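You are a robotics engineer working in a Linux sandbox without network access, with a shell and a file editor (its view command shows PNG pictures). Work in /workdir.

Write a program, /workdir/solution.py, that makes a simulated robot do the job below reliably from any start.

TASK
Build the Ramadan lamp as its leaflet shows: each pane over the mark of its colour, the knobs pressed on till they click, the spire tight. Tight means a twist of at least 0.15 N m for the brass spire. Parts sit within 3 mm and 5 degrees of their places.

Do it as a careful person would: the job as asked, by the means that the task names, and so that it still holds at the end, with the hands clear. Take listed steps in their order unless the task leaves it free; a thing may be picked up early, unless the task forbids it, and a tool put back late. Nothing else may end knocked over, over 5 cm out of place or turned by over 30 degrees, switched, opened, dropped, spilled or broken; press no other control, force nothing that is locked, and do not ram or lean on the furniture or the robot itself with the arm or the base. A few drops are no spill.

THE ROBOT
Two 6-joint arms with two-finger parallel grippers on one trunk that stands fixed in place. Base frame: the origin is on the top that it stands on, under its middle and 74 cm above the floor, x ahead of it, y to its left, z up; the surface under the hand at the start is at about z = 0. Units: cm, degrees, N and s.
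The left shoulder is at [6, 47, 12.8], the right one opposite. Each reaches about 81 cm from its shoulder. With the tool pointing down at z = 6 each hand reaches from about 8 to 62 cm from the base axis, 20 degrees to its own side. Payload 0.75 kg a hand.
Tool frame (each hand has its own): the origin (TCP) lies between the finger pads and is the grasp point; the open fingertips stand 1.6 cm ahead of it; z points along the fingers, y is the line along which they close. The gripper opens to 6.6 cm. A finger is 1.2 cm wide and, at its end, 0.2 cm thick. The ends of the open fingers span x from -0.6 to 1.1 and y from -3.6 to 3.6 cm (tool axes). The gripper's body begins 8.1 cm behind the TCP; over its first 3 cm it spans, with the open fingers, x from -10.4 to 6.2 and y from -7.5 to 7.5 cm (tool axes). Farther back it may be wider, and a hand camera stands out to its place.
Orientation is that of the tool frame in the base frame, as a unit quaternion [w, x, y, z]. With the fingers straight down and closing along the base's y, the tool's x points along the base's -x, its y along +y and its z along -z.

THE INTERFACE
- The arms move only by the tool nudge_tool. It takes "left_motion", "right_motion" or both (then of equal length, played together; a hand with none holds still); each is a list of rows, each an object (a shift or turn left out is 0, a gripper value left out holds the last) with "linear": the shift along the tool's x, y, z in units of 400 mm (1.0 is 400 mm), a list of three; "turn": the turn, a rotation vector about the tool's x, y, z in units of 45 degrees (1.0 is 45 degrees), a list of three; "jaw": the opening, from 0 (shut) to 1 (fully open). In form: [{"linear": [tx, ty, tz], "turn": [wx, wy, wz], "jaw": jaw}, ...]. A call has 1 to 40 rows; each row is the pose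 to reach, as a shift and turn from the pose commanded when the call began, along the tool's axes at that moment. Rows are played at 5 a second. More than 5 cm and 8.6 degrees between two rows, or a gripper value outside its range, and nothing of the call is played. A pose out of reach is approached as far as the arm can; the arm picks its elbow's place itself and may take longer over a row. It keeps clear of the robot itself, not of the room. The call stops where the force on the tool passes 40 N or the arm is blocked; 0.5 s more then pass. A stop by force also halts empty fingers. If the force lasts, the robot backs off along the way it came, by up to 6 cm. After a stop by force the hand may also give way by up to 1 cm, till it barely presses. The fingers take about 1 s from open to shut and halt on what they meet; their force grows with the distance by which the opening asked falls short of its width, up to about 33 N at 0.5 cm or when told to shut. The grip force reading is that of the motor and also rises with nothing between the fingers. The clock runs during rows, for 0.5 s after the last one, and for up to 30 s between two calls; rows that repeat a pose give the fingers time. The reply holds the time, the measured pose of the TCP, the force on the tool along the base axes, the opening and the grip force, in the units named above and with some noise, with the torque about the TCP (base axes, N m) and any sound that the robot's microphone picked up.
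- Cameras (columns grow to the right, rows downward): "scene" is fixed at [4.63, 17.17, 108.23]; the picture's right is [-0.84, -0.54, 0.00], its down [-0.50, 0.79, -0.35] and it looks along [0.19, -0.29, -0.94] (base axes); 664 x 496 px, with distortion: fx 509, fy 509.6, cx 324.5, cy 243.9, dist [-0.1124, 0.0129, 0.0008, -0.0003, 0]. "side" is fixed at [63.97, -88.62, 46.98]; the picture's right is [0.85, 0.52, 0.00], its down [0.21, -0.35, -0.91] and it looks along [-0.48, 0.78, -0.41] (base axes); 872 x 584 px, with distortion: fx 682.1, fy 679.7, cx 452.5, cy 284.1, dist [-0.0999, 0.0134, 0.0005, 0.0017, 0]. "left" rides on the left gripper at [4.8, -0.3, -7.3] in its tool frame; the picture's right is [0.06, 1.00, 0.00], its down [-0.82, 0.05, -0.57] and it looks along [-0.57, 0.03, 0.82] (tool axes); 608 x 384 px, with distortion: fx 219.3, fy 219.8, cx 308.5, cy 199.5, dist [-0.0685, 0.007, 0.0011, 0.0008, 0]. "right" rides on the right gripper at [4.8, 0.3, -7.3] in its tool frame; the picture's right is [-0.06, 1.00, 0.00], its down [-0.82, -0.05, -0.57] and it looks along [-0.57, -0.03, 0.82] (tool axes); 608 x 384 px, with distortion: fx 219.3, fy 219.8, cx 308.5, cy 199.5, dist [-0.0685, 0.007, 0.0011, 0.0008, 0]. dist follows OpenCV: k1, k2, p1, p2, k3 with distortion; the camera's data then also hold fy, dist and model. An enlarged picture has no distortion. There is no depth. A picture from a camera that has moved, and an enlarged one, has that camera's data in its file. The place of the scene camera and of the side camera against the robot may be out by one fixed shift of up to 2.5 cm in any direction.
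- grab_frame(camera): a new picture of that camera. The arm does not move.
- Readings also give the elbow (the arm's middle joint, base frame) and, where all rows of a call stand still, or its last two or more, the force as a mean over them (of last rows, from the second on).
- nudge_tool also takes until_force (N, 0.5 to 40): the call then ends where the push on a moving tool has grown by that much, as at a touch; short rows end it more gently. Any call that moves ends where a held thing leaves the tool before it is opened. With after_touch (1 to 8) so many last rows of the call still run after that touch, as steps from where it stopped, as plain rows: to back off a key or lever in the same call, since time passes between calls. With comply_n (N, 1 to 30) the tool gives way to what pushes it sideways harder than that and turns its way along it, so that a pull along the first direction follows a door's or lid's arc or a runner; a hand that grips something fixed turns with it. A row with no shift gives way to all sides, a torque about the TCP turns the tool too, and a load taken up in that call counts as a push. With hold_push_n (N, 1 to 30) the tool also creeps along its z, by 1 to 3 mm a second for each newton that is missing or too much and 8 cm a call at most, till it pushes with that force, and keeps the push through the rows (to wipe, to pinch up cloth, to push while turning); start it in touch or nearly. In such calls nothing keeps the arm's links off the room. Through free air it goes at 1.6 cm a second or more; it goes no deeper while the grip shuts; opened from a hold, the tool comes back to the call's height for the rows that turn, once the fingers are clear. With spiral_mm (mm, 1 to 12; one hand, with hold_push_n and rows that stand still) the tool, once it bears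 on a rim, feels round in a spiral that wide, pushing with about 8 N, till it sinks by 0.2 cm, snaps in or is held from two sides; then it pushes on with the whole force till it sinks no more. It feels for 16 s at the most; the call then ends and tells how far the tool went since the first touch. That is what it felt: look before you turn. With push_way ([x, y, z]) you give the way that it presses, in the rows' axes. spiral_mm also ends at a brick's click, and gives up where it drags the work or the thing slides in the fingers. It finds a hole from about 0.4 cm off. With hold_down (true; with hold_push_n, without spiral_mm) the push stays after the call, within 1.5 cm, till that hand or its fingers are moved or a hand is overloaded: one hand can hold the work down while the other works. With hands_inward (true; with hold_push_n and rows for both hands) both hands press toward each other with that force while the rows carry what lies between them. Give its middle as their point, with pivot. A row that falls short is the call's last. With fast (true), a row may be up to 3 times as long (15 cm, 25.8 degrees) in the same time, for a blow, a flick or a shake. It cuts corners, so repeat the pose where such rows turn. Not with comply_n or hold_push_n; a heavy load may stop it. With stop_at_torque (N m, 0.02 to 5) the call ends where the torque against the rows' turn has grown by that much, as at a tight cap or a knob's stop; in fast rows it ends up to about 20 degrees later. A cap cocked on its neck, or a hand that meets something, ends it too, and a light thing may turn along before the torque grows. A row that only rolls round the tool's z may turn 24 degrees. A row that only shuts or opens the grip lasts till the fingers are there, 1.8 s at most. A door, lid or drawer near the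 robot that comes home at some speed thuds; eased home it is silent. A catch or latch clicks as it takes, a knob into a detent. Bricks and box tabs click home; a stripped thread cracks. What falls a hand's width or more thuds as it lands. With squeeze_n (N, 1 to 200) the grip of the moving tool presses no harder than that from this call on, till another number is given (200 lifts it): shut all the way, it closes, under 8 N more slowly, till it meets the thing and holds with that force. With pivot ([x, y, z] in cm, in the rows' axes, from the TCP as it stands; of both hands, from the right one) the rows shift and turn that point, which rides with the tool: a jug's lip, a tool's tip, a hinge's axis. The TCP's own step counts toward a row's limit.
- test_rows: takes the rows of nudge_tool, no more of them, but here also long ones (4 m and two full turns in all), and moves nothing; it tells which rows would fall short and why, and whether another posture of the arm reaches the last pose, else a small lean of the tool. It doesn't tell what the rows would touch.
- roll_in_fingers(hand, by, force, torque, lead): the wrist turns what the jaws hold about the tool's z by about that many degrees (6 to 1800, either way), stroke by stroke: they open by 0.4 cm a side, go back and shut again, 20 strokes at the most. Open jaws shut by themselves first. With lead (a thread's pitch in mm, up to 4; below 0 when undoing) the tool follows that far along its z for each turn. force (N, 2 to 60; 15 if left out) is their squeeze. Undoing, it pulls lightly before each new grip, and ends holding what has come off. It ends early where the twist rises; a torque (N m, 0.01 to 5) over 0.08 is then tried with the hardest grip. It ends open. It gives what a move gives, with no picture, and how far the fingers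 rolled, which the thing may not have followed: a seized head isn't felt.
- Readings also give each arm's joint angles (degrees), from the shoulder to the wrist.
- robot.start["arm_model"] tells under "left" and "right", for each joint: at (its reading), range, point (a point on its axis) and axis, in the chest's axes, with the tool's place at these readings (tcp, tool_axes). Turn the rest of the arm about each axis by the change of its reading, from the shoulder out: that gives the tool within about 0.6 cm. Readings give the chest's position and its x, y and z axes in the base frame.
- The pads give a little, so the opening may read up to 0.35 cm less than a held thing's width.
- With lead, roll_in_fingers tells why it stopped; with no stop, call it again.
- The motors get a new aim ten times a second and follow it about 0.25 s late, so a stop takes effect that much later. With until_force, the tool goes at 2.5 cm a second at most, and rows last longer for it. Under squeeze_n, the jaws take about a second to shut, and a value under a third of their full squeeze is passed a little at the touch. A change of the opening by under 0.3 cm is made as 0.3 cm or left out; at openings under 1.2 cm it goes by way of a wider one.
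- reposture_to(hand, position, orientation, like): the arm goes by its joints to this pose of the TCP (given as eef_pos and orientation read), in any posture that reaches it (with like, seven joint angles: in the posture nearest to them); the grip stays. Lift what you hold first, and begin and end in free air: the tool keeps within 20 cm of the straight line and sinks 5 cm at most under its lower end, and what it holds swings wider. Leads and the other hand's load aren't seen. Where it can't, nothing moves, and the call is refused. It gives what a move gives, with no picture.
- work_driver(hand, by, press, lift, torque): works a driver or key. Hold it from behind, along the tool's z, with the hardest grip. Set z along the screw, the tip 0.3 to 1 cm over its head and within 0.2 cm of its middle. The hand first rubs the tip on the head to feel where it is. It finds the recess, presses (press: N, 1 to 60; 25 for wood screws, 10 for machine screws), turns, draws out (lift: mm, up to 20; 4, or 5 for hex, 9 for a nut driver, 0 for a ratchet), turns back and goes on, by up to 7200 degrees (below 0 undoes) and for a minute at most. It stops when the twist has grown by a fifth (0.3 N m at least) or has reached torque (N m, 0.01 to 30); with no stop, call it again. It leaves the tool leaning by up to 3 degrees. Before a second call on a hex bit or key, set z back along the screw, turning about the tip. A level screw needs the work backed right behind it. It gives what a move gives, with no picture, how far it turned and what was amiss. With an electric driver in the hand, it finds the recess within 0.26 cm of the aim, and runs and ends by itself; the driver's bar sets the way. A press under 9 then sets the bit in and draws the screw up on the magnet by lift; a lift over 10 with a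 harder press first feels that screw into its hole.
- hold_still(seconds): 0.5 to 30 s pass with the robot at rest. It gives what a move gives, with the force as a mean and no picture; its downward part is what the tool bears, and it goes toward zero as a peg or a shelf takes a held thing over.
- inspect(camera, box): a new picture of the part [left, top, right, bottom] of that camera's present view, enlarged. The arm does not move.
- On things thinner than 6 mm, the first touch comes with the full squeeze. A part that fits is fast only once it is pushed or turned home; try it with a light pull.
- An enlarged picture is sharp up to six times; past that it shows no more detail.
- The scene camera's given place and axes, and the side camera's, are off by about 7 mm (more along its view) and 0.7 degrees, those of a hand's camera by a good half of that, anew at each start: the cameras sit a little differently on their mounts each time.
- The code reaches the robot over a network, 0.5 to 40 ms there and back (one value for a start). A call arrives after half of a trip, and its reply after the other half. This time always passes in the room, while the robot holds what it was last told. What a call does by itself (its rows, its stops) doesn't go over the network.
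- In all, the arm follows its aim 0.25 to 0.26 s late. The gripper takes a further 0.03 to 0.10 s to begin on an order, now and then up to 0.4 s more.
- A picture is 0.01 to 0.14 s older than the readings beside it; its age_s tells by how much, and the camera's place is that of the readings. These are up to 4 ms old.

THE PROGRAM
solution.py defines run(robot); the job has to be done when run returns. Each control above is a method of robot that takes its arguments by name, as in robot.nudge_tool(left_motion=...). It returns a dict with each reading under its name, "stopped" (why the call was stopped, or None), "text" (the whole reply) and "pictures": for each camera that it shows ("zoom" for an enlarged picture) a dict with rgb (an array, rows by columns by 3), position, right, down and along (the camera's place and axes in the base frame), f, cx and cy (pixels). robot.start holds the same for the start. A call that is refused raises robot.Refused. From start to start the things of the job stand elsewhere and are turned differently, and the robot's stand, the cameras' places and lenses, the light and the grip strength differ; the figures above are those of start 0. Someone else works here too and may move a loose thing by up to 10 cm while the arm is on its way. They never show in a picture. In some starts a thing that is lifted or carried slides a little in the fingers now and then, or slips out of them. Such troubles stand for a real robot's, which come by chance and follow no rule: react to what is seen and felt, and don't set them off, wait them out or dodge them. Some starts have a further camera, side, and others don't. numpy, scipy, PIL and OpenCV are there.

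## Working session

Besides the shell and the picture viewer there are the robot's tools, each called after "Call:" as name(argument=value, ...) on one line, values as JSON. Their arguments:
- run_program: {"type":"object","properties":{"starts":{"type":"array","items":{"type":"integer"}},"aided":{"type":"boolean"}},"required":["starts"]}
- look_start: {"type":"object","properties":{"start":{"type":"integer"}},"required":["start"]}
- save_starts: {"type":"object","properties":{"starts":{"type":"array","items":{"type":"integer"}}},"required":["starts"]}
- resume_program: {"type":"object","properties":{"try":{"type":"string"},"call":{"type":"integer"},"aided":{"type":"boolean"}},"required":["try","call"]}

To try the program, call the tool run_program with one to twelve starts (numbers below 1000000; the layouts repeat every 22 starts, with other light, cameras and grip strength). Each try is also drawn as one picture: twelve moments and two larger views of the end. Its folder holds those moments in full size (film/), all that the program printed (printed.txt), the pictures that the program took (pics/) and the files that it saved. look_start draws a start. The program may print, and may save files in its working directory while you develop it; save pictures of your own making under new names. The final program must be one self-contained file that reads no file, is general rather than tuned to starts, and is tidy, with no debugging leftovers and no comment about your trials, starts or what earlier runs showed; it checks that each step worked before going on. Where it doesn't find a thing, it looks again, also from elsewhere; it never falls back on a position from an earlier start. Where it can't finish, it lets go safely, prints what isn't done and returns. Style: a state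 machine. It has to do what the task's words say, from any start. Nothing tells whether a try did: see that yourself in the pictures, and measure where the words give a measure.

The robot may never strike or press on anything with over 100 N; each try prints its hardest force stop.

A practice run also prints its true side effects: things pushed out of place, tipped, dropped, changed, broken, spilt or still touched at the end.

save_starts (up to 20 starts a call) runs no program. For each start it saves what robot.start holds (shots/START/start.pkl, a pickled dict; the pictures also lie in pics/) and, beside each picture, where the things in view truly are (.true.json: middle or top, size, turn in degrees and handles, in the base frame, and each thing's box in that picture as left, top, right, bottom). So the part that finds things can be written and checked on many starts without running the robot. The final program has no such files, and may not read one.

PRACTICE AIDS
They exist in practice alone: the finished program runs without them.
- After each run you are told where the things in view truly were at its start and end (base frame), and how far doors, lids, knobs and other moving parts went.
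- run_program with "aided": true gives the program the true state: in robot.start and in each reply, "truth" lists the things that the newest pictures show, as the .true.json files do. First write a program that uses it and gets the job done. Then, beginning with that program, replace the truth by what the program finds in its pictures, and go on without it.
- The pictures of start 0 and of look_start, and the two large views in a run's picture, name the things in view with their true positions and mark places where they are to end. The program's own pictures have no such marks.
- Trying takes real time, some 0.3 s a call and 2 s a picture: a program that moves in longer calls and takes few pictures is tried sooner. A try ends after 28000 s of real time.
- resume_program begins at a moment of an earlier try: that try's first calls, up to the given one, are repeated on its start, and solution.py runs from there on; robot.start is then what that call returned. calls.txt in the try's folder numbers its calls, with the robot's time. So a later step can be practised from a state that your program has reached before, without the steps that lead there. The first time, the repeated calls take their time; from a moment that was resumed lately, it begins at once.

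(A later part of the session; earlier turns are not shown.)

Call:
run_program(starts=[100,101,102,103,104,105,106,107])

```text
start 100: the program ran to its end; ended at 2370 s after 2137 calls; force stops 0; side effects: none; picture: runs/048_start100/film.png
truly, at the start (base frame, cm): six-sided frame middle [29.7, 12.1, 7.3], turned -97.0 degrees; battery candle middle [12.2, 19.7, 4.3], turned 13.0 degrees; red pane middle [34.9, 46.7, 5.7], turned -2.0 degrees; green pane middle [34.4, 34.1, 5.7], turned -2.0 degrees; red pane middle [34.7, 42.5, 5.7], turned -2.0 degrees; green pane middle [34.2, 29.9, 5.7], turned -2.0 degrees; red pane middle [34.5, 38.3, 5.7], turned -2.0 degrees; green pane middle [34.0, 25.7, 5.7], turned -2.0 degrees; six-sided collar middle [37.3, -12.7, 1.7], turned -92.0 degrees; brass dome middle [33.0, -36.6, 5.9], turned 175.0 degrees; large blue bead middle [22.9, 46.1, 1.1], turned -139.0 degrees; small white bead middle [13.4, 8.6, 0.8], turned -39.0 degrees; corner knob middle [42.5, 5.9, 0.6], turned -180.0 degrees; corner knob middle [7.0, -23.0, 0.6], turned -105.0 degrees; corner knob middle [25.4, -4.1, 0.6], turned -82.0 degrees; corner knob middle [27.0, -16.0, 0.6], turned -132.0 degrees
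truly, at the end (base frame, cm): six-sided frame middle [19.2, 7.6, 7.3], turned -101.0 degrees; battery candle middle [19.2, 7.6, 7.9], turned 18.0 degrees; red pane middle [21.1, 2.4, 8.1], turned 19.0 degrees; green pane middle [24.7, 6.6, 8.1], turned -101.0 degrees; red pane middle [22.8, 11.9, 8.1], turned -41.0 degrees; green pane middle [15.6, 3.3, 8.1], turned -41.0 degrees; red pane middle [13.7, 8.7, 8.1], turned -100.0 degrees; green pane middle [17.4, 12.9, 8.1], turned 19.0 degrees; six-sided collar middle [19.2, 7.6, 13.2], turned 19.0 degrees; brass dome middle [19.2, 7.6, 18.9], turned -103.0 degrees; large blue bead middle [19.2, 7.6, 21.3], turned 151.0 degrees; small white bead middle [19.2, 7.6, 23.2], turned -44.0 degrees; corner knob middle [18.0, 1.3, 14.9], turned -9.0 degrees; corner knob middle [20.4, 14.0, 14.9], turned -21.0 degrees; corner knob middle [13.1, 5.5, 14.9], turned -6.0 degrees; corner knob middle [25.3, 9.8, 14.9], turned -55.0 degrees
Setback at 376 s: the frame is not where it was.
The spire is tightened with 0.30 N m.
The lamp is built.

start 101: the program ran to its end; ended at 2234 s after 2085 calls; force stops 0; side effects: none; picture: runs/048_start101/film.png
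truly, at the start (base frame, cm): six-sided frame middle [33.2, 13.4, 7.3], turned -6.0 degrees; battery candle middle [14.3, 0.4, 4.3], turned -82.0 degrees; red pane middle [36.8, 49.0, 5.7], turned -4.0 degrees; green pane middle [35.9, 36.4, 5.7], turned -4.0 degrees; red pane middle [36.5, 44.8, 5.7], turned -4.0 degrees; green pane middle [35.6, 32.2, 5.7], turned -4.0 degrees; red pane middle [36.2, 40.6, 5.7], turned -4.0 degrees; green pane middle [35.3, 28.0, 5.7], turned -4.0 degrees; six-sided collar middle [42.2, -9.5, 1.7], turned -87.0 degrees; brass dome middle [44.1, -37.0, 5.9], turned -115.0 degrees; large blue bead middle [44.4, 56.8, 1.1], turned 135.0 degrees; small white bead middle [19.7, 55.0, 0.8], turned 28.0 degrees; corner knob middle [10.1, -31.3, 0.6], turned 128.0 degrees; corner knob middle [14.9, -19.4, 0.6], turned 158.0 degrees; corner knob middle [30.6, -5.9, 0.6], turned 158.0 degrees; corner knob middle [32.5, -24.5, 0.6], turned -24.0 degrees
truly, at the end (base frame, cm): six-sided frame middle [26.9, 8.5, 7.3], turned -19.0 degrees; battery candle middle [26.9, 8.5, 7.9], turned -45.0 degrees; red pane middle [23.2, 12.7, 8.1], turned -139.0 degrees; green pane middle [28.6, 13.8, 8.1], turned -19.0 degrees; red pane middle [32.4, 9.6, 8.1], turned -79.0 degrees; green pane middle [21.3, 7.5, 8.1], turned -79.0 degrees; red pane middle [25.0, 3.3, 8.1], turned -19.0 degrees; green pane middle [30.6, 4.3, 8.1], turned 41.0 degrees; six-sided collar middle [26.9, 8.5, 13.2], turned -20.0 degrees; brass dome middle [26.9, 8.5, 18.9], turned -81.0 degrees; large blue bead middle [26.8, 8.5, 21.3], turned 68.0 degrees; small white bead middle [26.8, 8.5, 23.2], turned -73.0 degrees; corner knob middle [22.0, 4.3, 14.9], turned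 -164.0 degrees; corner knob middle [20.7, 10.6, 14.9], turned -135.0 degrees; corner knob middle [28.1, 2.2, 14.9], turned -164.0 degrees; corner knob middle [31.7, 12.7, 14.9], turned -64.0 degrees
The spire is tightened with 0.35 N m.
The lamp is built.

start 102: the program ran to its end; ended at 2516 s after 2192 calls; force stops 0; side effects: none; picture: runs/048_start102/film.png
truly, at the start (base frame, cm): six-sided frame middle [33.9, -10.5, 7.3], turned -99.0 degrees; battery candle middle [20.5, 26.7, 4.3], turned -96.0 degrees; red pane middle [36.4, 25.2, 5.7], turned -3.0 degrees; green pane middle [35.8, 12.6, 5.7], turned -3.0 degrees; red pane middle [36.2, 21.0, 5.7], turned -3.0 degrees; green pane middle [35.6, 8.4, 5.7], turned -3.0 degrees; red pane middle [36.0, 16.8, 5.7], turned -3.0 degrees; green pane middle [35.4, 4.2, 5.7], turned -3.0 degrees; six-sided collar middle [43.1, -31.2, 1.7], turned -93.0 degrees; brass dome middle [44.6, -50.2, 5.9], turned 176.0 degrees; large blue bead middle [47.0, 8.0, 1.1], turned 134.0 degrees; small white bead middle [26.1, 5.2, 0.8], turned 46.0 degrees; corner knob middle [49.3, -9.2, 0.6], turned -124.0 degrees; corner knob middle [49.0, 0.1, 0.6], turned 147.0 degrees; corner knob middle [14.0, -16.3, 0.6], turned -16.0 degrees; corner knob middle [20.0, -10.7, 0.6], turned 97.0 degrees
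truly, at the end (base frame, cm): six-sided frame middle [19.4, 5.5, 7.3], turned -92.0 degrees; battery candle middle [19.4, 5.6, 7.9], turned -121.0 degrees; red pane middle [22.0, 0.6, 8.1], turned 28.0 degrees; green pane middle [16.4, 0.8, 8.1], turned -32.0 degrees; red pane middle [22.4, 10.2, 8.1], turned -32.0 degrees; green pane middle [25.0, 5.3, 8.1], turned -92.0 degrees; red pane middle [13.8, 5.7, 8.1], turned -92.0 degrees; green pane middle [16.9, 10.5, 8.1], turned -152.0 degrees; six-sided collar middle [19.4, 5.6, 13.2], turned -32.0 degrees; brass dome middle [19.4, 5.6, 18.9], turned -94.0 degrees; large blue bead middle [19.4, 5.6, 21.3], turned 103.0 degrees; small white bead middle [19.3, 5.5, 23.2], turned -157.0 degrees; corner knob middle [19.7, 12.0, 14.9], turned -151.0 degrees; corner knob middle [19.1, -0.9, 14.9], turned -5.0 degrees; corner knob middle [24.9, 2.1, 14.9], turned 45.0 degrees; corner knob middle [13.9, 9.0, 14.9], turned 134.0 degrees
Setback at 630 s: the red pane is not to be made out in the fingers.
Setback at 1483 s: the knob is not home.
The spire is tightened with 0.35 N m.
The lamp is built.

start 103: the program ran to its end; ended at 2378 s after 2140 calls; force stops 0; side effects: none; picture: runs/048_start103/film.png
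truly, at the start (base frame, cm): six-sided frame middle [21.2, 4.9, 7.3], turned -163.0 degrees; battery candle middle [36.5, -0.2, 4.3], turned 114.0 degrees; red pane middle [45.8, 33.9, 5.7], turned -14.0 degrees; green pane middle [42.7, 21.7, 5.7], turned -14.0 degrees; red pane middle [44.7, 29.9, 5.7], turned -14.0 degrees; green pane middle [41.7, 17.6, 5.7], turned -14.0 degrees; red pane middle [43.7, 25.8, 5.7], turned -14.0 degrees; green pane middle [40.7, 13.6, 5.7], turned -14.0 degrees; six-sided collar middle [41.1, -16.3, 1.7], turned -88.0 degrees; brass dome middle [47.6, -35.5, 5.9], turned 175.0 degrees; large blue bead middle [22.3, 37.4, 1.1], turned -67.0 degrees; small white bead middle [27.6, 19.4, 0.8], turned 25.0 degrees; corner knob middle [50.8, 6.0, 0.6], turned -67.0 degrees; corner knob middle [16.8, -37.0, 0.6], turned 87.0 degrees; corner knob middle [22.4, -40.0, 0.6], turned 165.0 degrees; corner knob middle [29.9, -21.6, 0.6], turned -93.0 degrees
truly, at the end (base frame, cm): six-sided frame middle [21.2, 4.9, 7.3], turned -163.0 degrees; battery candle middle [21.3, 4.9, 7.9], turned 73.0 degrees; red pane middle [17.4, 0.8, 8.1], turned -43.0 degrees; green pane middle [15.7, 6.2, 8.1], turned -103.0 degrees; red pane middle [26.7, 3.6, 8.1], turned -103.0 degrees; green pane middle [22.8, -0.4, 8.1], turned -163.0 degrees; red pane middle [19.6, 10.3, 8.1], turned 18.0 degrees; green pane middle [25.1, 9.0, 8.1], turned -43.0 degrees; six-sided collar middle [21.2, 4.9, 13.2], turned -103.0 degrees; brass dome middle [21.2, 4.9, 18.9], turned -105.0 degrees; large blue bead middle [21.3, 4.9, 21.3], turned -110.0 degrees; small white bead middle [21.2, 5.0, 23.2], turned -73.0 degrees; corner knob middle [26.0, 0.5,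 14.9], turned 0.0 degrees; corner knob middle [15.1, 3.0, 14.9], turned -25.0 degrees; corner knob middle [27.4, 6.8, 14.9], turned -24.0 degrees; corner knob middle [16.5, 9.3, 14.9], turned -116.0 degrees
Setback at 1204 s: the knob is not home.
The spire is tightened with 0.34 N m.
The lamp is built.

start 104: the program ran to its end; ended at 2039 s after 1647 calls; force stops 0; side effects: none; picture: runs/048_start104/film.png
truly, at the start (base frame, cm): six-sided frame middle [33.7, 5.0, 7.3], turned -12.0 degrees; battery candle middle [48.5, 9.0, 4.3], turned -151.0 degrees; red pane middle [44.1, 44.1, 5.7], turned 4.0 degrees; green pane middle [45.0, 31.5, 5.7], turned 4.0 degrees; red pane middle [44.4, 39.9, 5.7], turned 4.0 degrees; green pane middle [45.2, 27.3, 5.7], turned 4.0 degrees; red pane middle [44.7, 35.7, 5.7], turned 4.0 degrees; green pane middle [45.5, 23.1, 5.7], turned 4.0 degrees; six-sided collar middle [40.4, -16.4, 1.7], turned -92.0 degrees; brass dome middle [58.0, -31.4, 5.9], turned 123.0 degrees; large blue bead middle [16.1, 2.9, 1.1], turned 151.0 degrees; small white bead middle [27.9, 26.1, 0.8], turned -155.0 degrees; corner knob middle [10.2, -8.8, 0.6], turned 116.0 degrees; corner knob middle [29.3, -14.2, 0.6], turned -126.0 degrees; corner knob middle [45.7, -27.6, 0.6], turned 25.0 degrees; corner knob middle [28.8, -10.2, 0.6], turned 29.0 degrees
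truly, at the end (base frame, cm): six-sided frame middle [22.1, 6.1, 7.3], turned -3.0 degrees; battery candle middle [22.0, 6.0, 7.9], turned 41.0 degrees; red pane middle [27.1, 8.6, 8.1], turned -63.0 degrees; green pane middle [17.1, 3.6, 8.1], turned -63.0 degrees; red pane middle [21.8, 0.5, 8.1], turned -3.0 degrees; green pane middle [26.7, 3.0, 8.1], turned -123.0 degrees; red pane middle [17.3, 9.1, 8.1], turned -123.0 degrees; green pane middle [22.3, 11.6, 8.1], turned -3.0 degrees; six-sided collar middle [22.0, 6.0, 13.2], turned -3.0 degrees; brass dome middle [58.0, -31.4, 5.9], turned 123.0 degrees; large blue bead middle [12.4, -11.7, 1.1], turned 143.0 degrees; small white bead middle [27.9, 26.1, 0.8], turned -155.0 degrees; corner knob middle [10.2, -8.8, 0.6], turned 116.0 degrees; corner knob middle [25.6, 11.5, 14.9], turned -44.0 degrees; corner knob middle [19.1, 11.8, 14.9], turned -120.0 degrees; corner knob middle [28.4, -9.1, 0.6], turned 52.0 degrees
Setback at 1432 s: the fingers do not get down beside the knob.
Setback at 1456 s: the fingers do not get down beside the knob.
Setback at 1479 s: the fingers do not get down beside the knob.
Setback at 1565 s: the knob is not where it was.
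Setback at 1733 s: the knob is not where it was.
Setback at 1876 s: the knob is not where it was.
Setback at 2028 s: the knob is not where it was.
Not done: knob, knob, knob, knob, dome, blue bead, white bead, spire (the knob is not where it was).

start 105: the program ran to its end; ended at 2721 s after 2253 calls; force stops 0; side effects: none; picture: runs/048_start105/film.png
truly, at the start (base frame, cm): six-sided frame middle [31.2, 11.9, 7.3], turned -77.0 degrees; battery candle middle [44.6, 14.4, 4.3], turned -13.0 degrees; red pane middle [34.3, 46.8, 5.7], turned 8.0 degrees; green pane middle [36.2, 34.3, 5.7], turned 8.0 degrees; red pane middle [34.9, 42.6, 5.7], turned 8.0 degrees; green pane middle [36.8, 30.2, 5.7], turned 8.0 degrees; red pane middle [35.6, 38.5, 5.7], turned 8.0 degrees; green pane middle [37.4, 26.0, 5.7], turned 8.0 degrees; six-sided collar middle [39.3, -9.5, 1.7], turned -107.0 degrees; brass dome middle [42.9, -31.2, 5.9], turned -94.0 degrees; large blue bead middle [45.5, 30.2, 1.1], turned -39.0 degrees; small white bead middle [46.5, 35.2, 0.8], turned -101.0 degrees; corner knob middle [26.5, -25.6, 1.9], turned -158.0 degrees; corner knob middle [23.7, -37.1, 0.6], turned -151.0 degrees; corner knob middle [10.4, -19.0, 0.6], turned 47.0 degrees; corner knob middle [47.1, 6.0, 0.6], turned -143.0 degrees
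truly, at the end (base frame, cm): six-sided frame middle [22.7, 10.9, 7.3], turned -73.0 degrees; battery candle middle [22.7, 10.9, 7.9], turned -30.0 degrees; red pane middle [26.8, 7.1, 8.1], turned -133.0 degrees; green pane middle [28.1, 12.5, 8.1], turned -73.0 degrees; red pane middle [17.4, 9.1, 8.1], turned -73.0 degrees; green pane middle [21.5, 5.4, 8.1], turned -13.0 degrees; red pane middle [23.9, 16.3, 8.1], turned -13.0 degrees; green pane middle [18.6, 14.7, 8.1], turned -133.0 degrees; six-sided collar middle [22.7, 10.9, 13.2], turned -73.0 degrees; brass dome middle [22.7, 10.9, 18.9], turned -15.0 degrees; large blue bead middle [22.7, 10.8, 21.3], turned -32.0 degrees; small white bead middle [22.7, 10.8, 23.2], turned -133.0 degrees; corner knob middle [24.6, 4.7, 14.9], turned -86.0 degrees; corner knob middle [20.8, 17.0, 14.9], turned -113.0 degrees; corner knob middle [16.4, 12.3, 14.9], turned -91.0 degrees; corner knob middle [29.0, 9.4, 14.9], turned -32.0 degrees
Setback at 158 s: the pictures of the frame do not agree.
Setback at 1364 s: the knob is not home.
Setback at 1630 s: the knob is not home.
Setback at 1990 s: the right arm was stopped: stopped in row 22 (right hand): the held thing left the tool.
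Setback at 2159 s: the dome is not home.
The spire is tightened with 0.34 N m.
The lamp is built.

start 106: the program ran to its end; ended at 2849 s after 2410 calls; force stops 0; side effects: none; picture: runs/048_start106/film.png
truly, at the start (base frame, cm): six-sided frame middle [23.3, 9.3, 7.3], turned -89.0 degrees; battery candle middle [0.0, 16.8, 4.3], turned 50.0 degrees; red pane middle [23.3, 41.9, 5.7], turned 25.0 degrees; green pane middle [28.7, 30.5, 5.7], turned 25.0 degrees; red pane middle [25.1, 38.1, 5.7], turned 25.0 degrees; green pane middle [30.5, 26.7, 5.7], turned 25.0 degrees; red pane middle [26.9, 34.3, 5.7], turned 25.0 degrees; green pane middle [32.3, 22.9, 5.7], turned 25.0 degrees; six-sided collar middle [32.6, -12.5, 1.7], turned -90.0 degrees; brass dome middle [27.8, -28.4, 5.9], turned 86.0 degrees; large blue bead middle [11.9, 35.7, 1.1], turned 101.0 degrees; small white bead middle [8.4, 17.9, 0.8], turned 24.0 degrees; corner knob middle [12.0, 0.7, 0.6], turned 36.0 degrees; corner knob middle [3.6, -6.6, 0.6], turned 156.0 degrees; corner knob middle [12.0, 7.5, 0.6], turned -70.0 degrees; corner knob middle [22.3, -9.5, 0.6], turned 158.0 degrees
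truly, at the end (base frame, cm): six-sided frame middle [23.2, 9.3, 7.3], turned -90.0 degrees; battery candle middle [23.3, 9.3, 7.9], turned 101.0 degrees; red pane middle [17.7, 9.2, 8.1], turned -90.0 degrees; green pane middle [20.4, 14.1, 8.1], turned -149.0 degrees; red pane middle [26.1, 4.5, 8.1], turned -149.0 degrees; green pane middle [28.9, 9.4, 8.1], turned -90.0 degrees; red pane middle [26.0, 14.2, 8.1], turned -30.0 degrees; green pane middle [20.5, 4.4, 8.1], turned -30.0 degrees; six-sided collar middle [23.2, 9.3, 13.2], turned -90.0 degrees; brass dome middle [23.2, 9.3, 18.9], turned 89.0 degrees; large blue bead middle [23.2, 9.3, 21.3], turned -165.0 degrees; small white bead middle [23.2, 9.3, 23.2], turned 38.0 degrees; corner knob middle [17.6, 12.5, 14.9], turned 155.0 degrees; corner knob middle [28.9, 6.1, 14.9], turned -5.0 degrees; corner knob middle [23.2, 15.8, 14.9], turned -33.0 degrees; corner knob middle [23.3, 2.9, 14.9], turned -68.0 degrees
Setback at 1107 s: the knob is not home.
Setback at 1211 s: the knob is not home.
Setback at 1387 s: the knob is not home.
Setback at 1504 s: the knob is not home.
Setback at 1713 s: the knob is not where it was.
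Setback at 1800 s: the knob is not where it was.
Setback at 2059 s: the knob is not home.
The spire is tightened with 0.36 N m.
The lamp is built.

start 107: the program ran to its end; ended at 2277 s after 2034 calls; force stops 0; side effects: none; picture: runs/048_start107/film.png
truly, at the start (base frame, cm): six-sided frame middle [20.5, 5.2, 7.3], turned -31.0 degrees; battery candle middle [35.9, 10.9, 4.3], turned -32.0 degrees; red pane middle [23.7, 43.5, 5.7], turned 7.0 degrees; green pane middle [25.2, 31.0, 5.7], turned 7.0 degrees; red pane middle [24.2, 39.4, 5.7], turned 7.0 degrees; green pane middle [25.7, 26.9, 5.7], turned 7.0 degrees; red pane middle [24.7, 35.2, 5.7], turned 7.0 degrees; green pane middle [26.2, 22.7, 5.7], turned 7.0 degrees; six-sided collar middle [31.5, -16.0, 1.7], turned -90.0 degrees; brass dome middle [38.6, -31.0, 5.9], turned 177.0 degrees; small white bead middle [4.4, 19.5, 0.8], turned 76.0 degrees; corner knob middle [21.4, -9.4, 0.6], turned 136.0 degrees; corner knob middle [7.2, -31.4, 0.6], turned -112.0 degrees; corner knob middle [39.0, -1.6, 0.6], turned -65.0 degrees; corner knob middle [8.3, -10.4, 0.6], turned -152.0 degrees; corner knob middle [25.5, -35.7, 0.6], turned 120.0 degrees
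truly, at the end (base frame, cm): six-sided frame middle [20.6, 5.3, 7.3], turned -31.0 degrees; battery candle middle [20.5, 5.3, 7.9], turned -42.0 degrees; red pane middle [26.1, 5.2, 8.1], turned -91.0 degrees; green pane middle [15.0, 5.3, 8.1], turned -91.0 degrees; red pane middle [17.8, 10.1, 8.1], turned -151.0 degrees; green pane middle [23.2, 0.4, 8.1], turned 29.0 degrees; red pane middle [17.7, 0.4, 8.1], turned -31.0 degrees; green pane middle [23.5, 10.0, 8.1], turned -31.0 degrees; six-sided collar middle [20.6, 5.3, 13.2], turned -91.0 degrees; brass dome middle [20.6, 5.3, 18.9], turned -153.0 degrees; large blue bead middle [20.6, 5.2, 21.3], turned -17.0 degrees; small white bead middle [20.6, 5.3, 23.2], turned 72.0 degrees; corner knob middle [26.2, 8.4, 14.9], turned -73.0 degrees; corner knob middle [15.0, 8.6, 14.9], turned 180.0 degrees; corner knob middle [14.9, 2.1, 14.9], turned 6.0 degrees; corner knob middle [20.7, 11.7, 14.9], turned -120.0 degrees
Setback at 1364 s: the right arm was stopped: out of reach.
Setback at 1487 s: the right arm was stopped: out of reach.
Setback at 1516 s: the right arm was stopped: out of reach.
The spire is tightened with 0.30 N m.
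The lamp is built.
```

```bash
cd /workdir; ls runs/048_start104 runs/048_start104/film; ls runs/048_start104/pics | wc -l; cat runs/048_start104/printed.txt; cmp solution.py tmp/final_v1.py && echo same
```

```text
runs/048_start104:
calls.txt
film
film.png
pics
printed.txt
solution.py

runs/048_start104/film:
00_0s.png
01_64s.png
02_109s.png
03_176s.png
04_312s.png
05_503s.png
06_700s.png
07_956s.png
08_1176s.png
09_1448s.png
10_1704s.png
11_2039s.png
670
Setback at 1432 s: the fingers do not get down beside the knob.
Setback at 1456 s: the fingers do not get down beside the knob.
Setback at 1479 s: the fingers do not get down beside the knob.
Setback at 1565 s: the knob is not where it was.
Setback at 1733 s: the knob is not where it was.
Setback at 1876 s: the knob is not where it was.
Setback at 2028 s: the knob is not where it was.
Not done: knob, knob, knob, knob, dome, blue bead, white bead, spire (the knob is not where it was).
same
```

View /workdir/runs/048_start104/film.png

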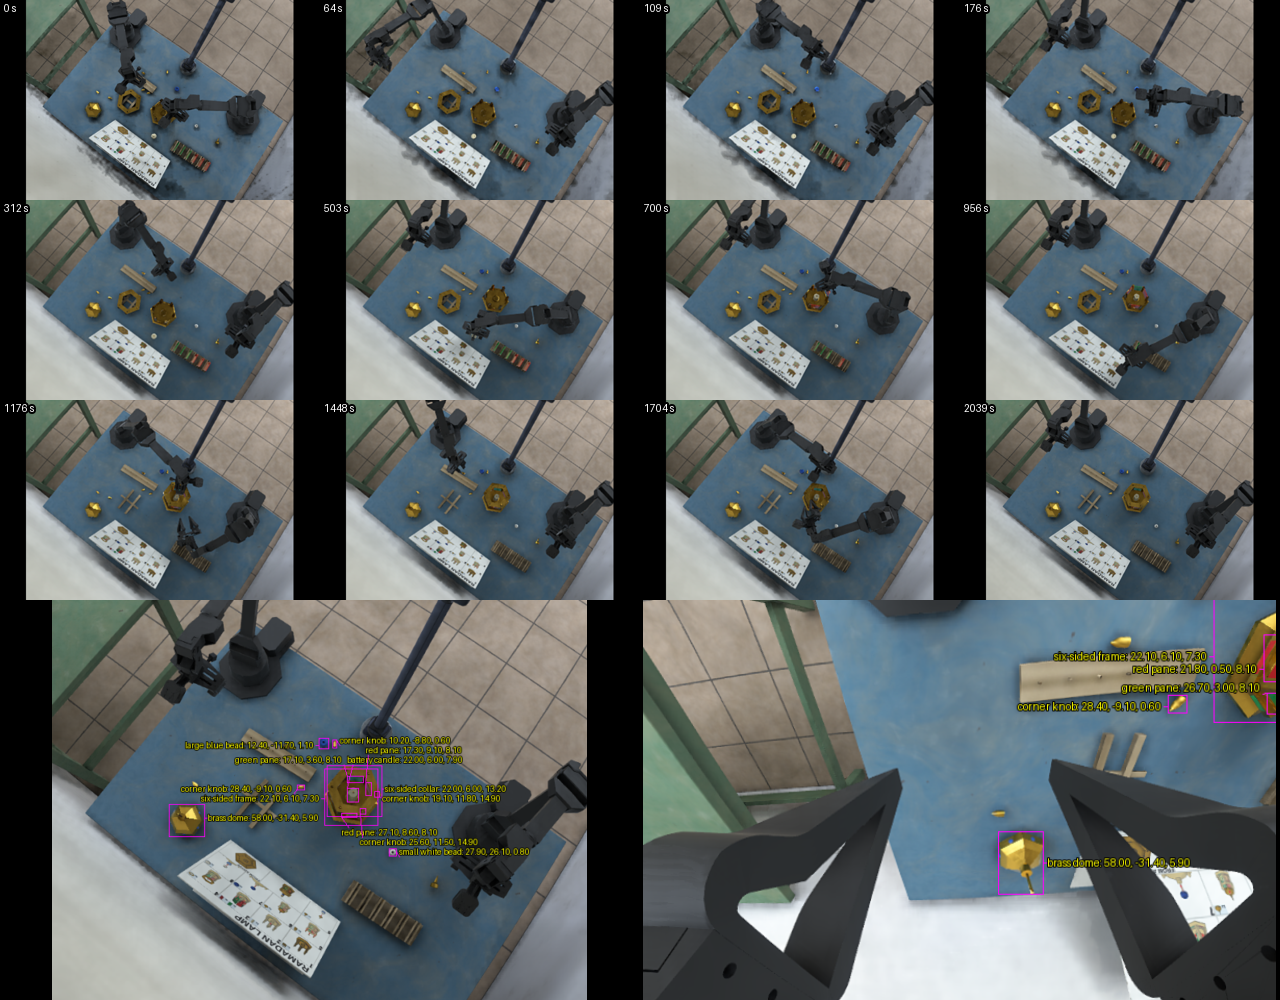

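```bash
cd /workdir; awk 'NR<3' runs/048_start104/calls.txt | cut -c1-300; grep -n "" runs/048_start104/calls.txt | awk -F'[ :]+' '{print}' | sed -n '1150,1330p' | cut -c1-110 | awk 'NR%3==0' | head -70; cat src/j_machine.py
```

```text
1 2.8 s nudge_tool
2 9.2 s nudge_tool
1152:1152 1306.8 s nudge_tool
1155:1155 1308.9 s nudge_tool
1158:1158 1311.1 s nudge_tool
1161:1161 1313.3 s nudge_tool
1164:1164 1315.4 s nudge_tool
1167:1167 1317.2 s inspect
1170:1170 1317.2 s inspect
1173:1173 1321.6 s nudge_tool
1176:1176 1323.7 s nudge_tool
1179:1179 1327.7 s nudge_tool
1182:1182 1336.9 s nudge_tool
1185:1185 1341.9 s inspect
1188:1188 1347.4 s nudge_tool
1191:1191 1350.2 s nudge_tool
1194:1194 1352.3 s nudge_tool
1197:1197 1354.5 s nudge_tool
1200:1200 1357.2 s nudge_tool
1203:1203 1365.7 s nudge_tool
1206:1206 1367.7 s inspect
1209:1209 1374.2 s nudge_tool
1212:1212 1375.3 s inspect
1215:1215 1376.3 s inspect
1218:1218 1381.2 s nudge_tool
1221:1221 1384.1 s nudge_tool
1224:1224 1386.3 s nudge_tool
1227:1227 1388.4 s nudge_tool
1230:1230 1390.6 s nudge_tool
1233:1233 1392.7 s nudge_tool
1236:1236 1395.4 s hold_still
1239:1239 1395.4 s inspect
1242:1242 1399.3 s nudge_tool
1245:1245 1401.6 s nudge_tool
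1248:1248 1405.6 s nudge_tool
1251:1251 1415.8 s nudge_tool
1254:1254 1419.9 s nudge_tool
1257:1257 1424.8 s inspect
1260:1260 1427.9 s nudge_tool
1263:1263 1430.1 s nudge_tool
1266:1266 1432.5 s nudge_tool
1269:1269 1437.3 s hold_still
1272:1272 1447.7 s nudge_tool
1275:1275 1449.4 s inspect
1278:1278 1452.0 s nudge_tool
1281:1281 1454.2 s nudge_tool
1284:1284 1456.3 s nudge_tool
1287:1287 1460.1 s nudge_tool
1290:1290 1464.3 s nudge_tool
1293:1293 1471.6 s inspect
1296:1296 1474.7 s nudge_tool
1299:1299 1476.9 s nudge_tool
1302:1302 1479.0 s nudge_tool
1305:1305 1486.3 s nudge_tool
1308:1308 1521.8 s nudge_tool
1311:1311 1528.9 s nudge_tool
1314:1314 1532.8 s nudge_tool
1317:1317 1535.0 s nudge_tool
1320:1320 1537.1 s nudge_tool
1323:1323 1539.3 s nudge_tool
1326:1326 1541.4 s nudge_tool
1329:1329 1543.7 s nudge_tool
from i_skills import *

# ------------------------------------------------------------------------------- the state machine

PATIENCE = 16  # setbacks in a row before the job is given up


class Builder:
    """Each state is a method that does one step and gives the next state."""

    def __init__(self, robot):
        self.bench = Bench(robot)
        self.marks = None  # how red each side's mark is
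        self.pulls = 12  # how often the frame may yet be pulled
        self.haul = None  # the arm, the grip and the frame's poses for the next pull
        self.task = None  # the part to fetch, its seats and a mask of the ground to keep off
        self.move = None
        self.trouble = None
        self.lost = None  # the thing that has to be found before the work goes on

    def run(self, state, refusal):
        while state and self.bench.setbacks <= PATIENCE:
            note("state", state.__name__, machine=self)
            try:
                state = state()
            except (Setback, refusal) as trouble:
                self.report(trouble)
                state = self.recover
        self.finish()

    def report(self, trouble):
        note("SETBACK", trouble)
        print(f"Setback at {max(arm.reply['time_s'] for arm in self.bench.arms):.0f} s: {str(trouble).split(';')[0]}.")
        self.trouble = trouble
        self.bench.setbacks += 1

    def take_bearings(self):
        bench = self.bench
        views = bench.sweep()
        pose, close = calibrate(bench, spot_frame(views))
        for view in views + close:
            view.place()
        self.marks = read_marks(views + close, pose)
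        reddest = np.sort(self.marks)
        if reddest[3] - reddest[2] < 0.3:
            raise Setback("the marks cannot be read")
        bench.things = [Thing(frame, pose)]
        take_stock(bench, views)
        bench.steps = seats_of_lamp([red_pane if mark >= reddest[3] else green_pane for mark in self.marks])
        bench.setbacks = 0
        note("stock", self.marks, [(kind.name, bench.lacks(kind)) for kind in KINDS if bench.lacks(kind)])
        return self.choose

    def choose(self):
        """Decides what comes next."""
        bench = self.bench
        if self.lost in bench.lamp:
            return self.find_lamp
        if bench.haze.any():
            return self.search
        if any(arm.held for arm in bench.arms):
            return self.reconsider
        pull = self.pulls and all(thing.kind is not collar for thing in bench.lamp) and plan_pull(bench)
        if pull:
            *self.haul, in_the_way = pull
            in_the_way = [thing for thing in in_the_way if thing.setbacks < 3]
            if not in_the_way:
                return self.pull
            self.task = in_the_way[0], [], np.any([footprint(FRAME, pose, 3) for pose in self.haul[2][::2]], 0)
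            return self.fetch
        self.pulls = 0
        seats = next(filter(None, ([seat for seat in step if not seat.done] for step in bench.steps)), None)
        if not seats:
            return None
        if any(seat.thing for seat in seats):
            return self.check
        loose = [thing for thing in bench.loose if any(seat.kind is thing.kind for seat in seats)]
        if not loose:
            return self.search
        thing = min(loose, key=lambda thing: thing.setbacks)
        self.task = thing, [seat for seat in seats if seat.kind is thing.kind], False
        return self.fetch

    def pull(self):
        self.pulls -= 1
        self.task, self.lost = None, self.bench.the(frame)
        pull_frame(self.bench, *self.haul)
        return self.find_lamp

    def find_lamp(self):
        """Measures the frame anew, first where it should be, then round that place."""
        bench, lamp = self.bench, self.bench.the(frame)
        arm = min(bench.arms, key=lambda arm: (arm.held is not None, norm(arm.tool[:3, 3] - lamp.middle)))
        bench.take_over(arm)
        bench.face(arm, lamp, [28, 34], [15, 30])
        views, hidden = [photograph(arm, lamp.middle, 13)], [thing.body for thing in bench.lamp[1:]]
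        sightings = [Sighting(views[0], *lamp.body, hidden)]
        search_edges(sightings, lamp.pose, ARM_DOUBT * 2, [2, 2, 0, 0, 0, 15], 3)
        pose = sightings[0].pose
        note("lamp", six_of(pose), round(agreeing(sightings), 2), sightings=sightings)
        if agreeing(sightings) < 0.6:
            bench.haze[footprint(*lamp.body, 10)] = max(thing.top for thing in bench.lamp)
            views += bench.sweep(places_round(lamp.middle, 10))
            poses = spot_frame(views) @ SIXFOLD
            turned = abs(wrap(heading(poses[:, :3, 0]) - heading(lamp.pose[:3, 0])))
            pose = poses[np.argmax([read_marks(views, pose) @ self.marks for pose in poses] - turned / 200)]
        bench.move_lamp(pose)
        bench.haze[:], self.lost = 0, None
        return self.choose

    def search(self):
        """Looks for what is missing: round the place where it was last, all over the table, and then on its seat."""
        bench, near = self.bench, self.lost and self.bench.setbacks < 6
        views = bench.sweep(places_round(self.lost.middle, 9) if near else WHOLE_TABLE)
        if not near:
            bench.things = bench.lamp + [thing for thing in bench.loose if thing.kind in FITTINGS]
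        elif self.lost.kind.shape is PANE:  # the whole rack may have moved
            bench.things = bench.lamp + [thing for thing in bench.loose
                                         if thing.kind.shape not in (PANE, RACK) or norm(thing.middle - self.lost.middle) > 13]
        take_stock(bench, views)
        self.lost = None
        missing = [kind.name for kind in KINDS if kind not in FITTINGS and bench.lacks(kind)]
        note("searched", near, missing)
        if missing and near:
            return self.search
        bench.haze[:] = 0
        seat = self.move and self.move.seat
        if seat and not seat.thing and seat.kind.name in missing:
            seat.thing = self.move.thing = Thing(seat.kind, bench.pose_of(seat))
            bench.things.append(seat.thing)
        elif missing:
            raise Setback(f"the {missing[0]} is not to be found")
        return self.choose

    def fetch(self):
        examine(self.bench, self.task[0])
        try:
            self.move = plan(self.bench, *self.task)
        except HemmedIn:
            return self.make_room
        note("move", self.move.arm.side, round(180 - lean(self.move.thing.pose @ self.move.twin @ self.move.grip.pose)), round(180 - lean((self.bench.pose_of(self.move.seat) if self.move.seat else np.eye(4)) @ self.move.goal @ self.move.grip.pose)), "seat" if self.move.seat else self.move.goal[:3, 3])
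        grasp(self.bench, self.move)
        lift(self.bench, self.move.arm)
        return self.deliver

    def make_room(self):
        """Pushes a part into the open, once the parts round it have had their turn."""
        thing = self.task[0]
        self.bench.setbacks += 1
        thing.setbacks += 1
        if thing.setbacks > 1:
            push_out(self.bench, thing)
            examine(self.bench, thing)
        return self.choose

    def reconsider(self):
        """Finds a new goal for a part that is in the fingers after a setback; now and then that is the table."""
        thing, seats, avoid = self.task
        self.move = plan(self.bench, thing, seats if thing.setbacks % 3 else [], avoid, self.move)
        note("move on", self.move.seat is not None)
        return self.deliver

    def deliver(self):
        move = self.move
        if not move.seat:
            put_down(self.bench, move)
            return self.choose
        move.arm.clicked = False
        insert(self.bench, move)
        return self.fasten

    def regrip(self):
        """Takes hold of a part that is on its seat: to tighten it, or to take it off and try again."""
        bench, seat = self.bench, self.move.seat
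        self.move = plan_on_seat(bench, seat, seat.kind.grips)
        grasp(bench, self.move)
        if seat.kind is spire and sits(bench, seat, 0.6):
            return self.fasten
        if not draw_off(self.move.arm, seat.entry):
            raise Setback(f"the {seat.kind.name} sticks")
        seat.thing = None
        lift(bench, self.move.arm)
        return self.deliver

    def fasten(self):
        """Presses a knob home or screws the spire tight, and lets the part go."""
        bench, move = self.bench, self.move
        arm, seat = move.arm, move.seat
        seat.thing = move.thing
        if seat.kind is knob:
            press(arm, arm.grip[:3, 3], 27)
        seat.fast = seat.kind is not spire or screw(bench, move)
        let_go(arm, move.grip.opening)
        seat.thing.pose = bench.pose_of(seat)
        bench.back_out(arm)
        return self.check

    def press_home(self):
        """Presses a knob again that is on its pin but has not clicked."""
        self.move = plan_on_seat(self.bench, self.move.seat, KNOB_PRESSES)
        press_on_tip(self.bench, self.move)
        return self.check

    def check(self):
        """A knob is home when it has clicked; the other parts are measured on their seats."""
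        bench, arm, seat = self.bench, self.move.arm, self.move.seat
        self.task = seat.thing, [seat], False
        if seat.kind is knob and arm.clicked:
            return self.tick_off
        if not look_at_seat(bench, arm, seat):
            thing, seat.thing = seat.thing, None
            raise Lost(thing)
        if seat.kind is not knob and seat.fast and sits(bench, seat, 0.12 if seat.kind is spire else 0.25):
            return self.tick_off
        self.report(f"the {seat.kind.name} is not home")
        return self.press_home if seat.kind is knob and sits(bench, seat, 0.6) else self.regrip

    def tick_off(self):
        bench, seat = self.bench, self.move.seat
        seat.thing.pose, seat.done, bench.setbacks = bench.pose_of(seat), True, 0
        for arm in bench.arms:
            arm.sore, arm.berth, arm.clicked = [], 0.0, False
        return self.choose

    def recover(self):
        """Finds out where a setback has left things."""
        bench, lost = self.bench, getattr(self.trouble, "thing", None)
        if not bench.steps:
            return self.take_bearings
        for arm in bench.arms:
            arm.sore.append(arm.q)
            arm.berth = min(arm.berth + 0.5, 1.5) if "robot's body" in arm.reply["text"] else arm.berth / 2
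            if arm.held and arm.clicked:
                self.move.seat.thing = arm.held
            arm.ease()
            if arm.held in bench.lamp:
                let_go(arm, self.move.grip.opening)
                self.move.thing.pose = bench.pose_of(self.move.seat)
            elif arm.held and (isinstance(self.trouble, Dropped) or arm.width < 0.08):
                lost, arm.held = arm.held, None
                lost.pose = arm.tool @ arm.grip
        if self.task:
            self.task[0].setbacks += 1
        if lost in bench.lamp:
            self.pulls = max(self.pulls, 6)
        elif lost:
            bench.forget(lost)
        self.lost = lost or self.lost
        return self.choose

    def finish(self):
        """Puts down what is still held, takes the hands away and tells what is not done."""
        bench = self.bench
        for arm in sorted(bench.arms, key=lambda arm: arm.held is None):
            for attempt in range(4):
                try:
                    if arm.held:
                        put_down(bench, replace(self.move, goal=arm.held.rest) if attempt > 1 and arm.held.rest is not None
                                 else plan(bench, arm.held, begun=self.move))
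                    bench.park(arm)
                    break
                except (Setback, arm.robot.Refused) as trouble:
                    self.trouble = trouble
        left = [seat.kind.name for seat in bench.seats if not seat.done]
        if left or not bench.steps:
            print(f"Not done: {', '.join(left) or 'everything'} ({self.trouble}).")
        else:
            print("The lamp is built.")


def run(robot):
    builder = Builder(robot)
    builder.run(builder.take_bearings, robot.Refused)
```

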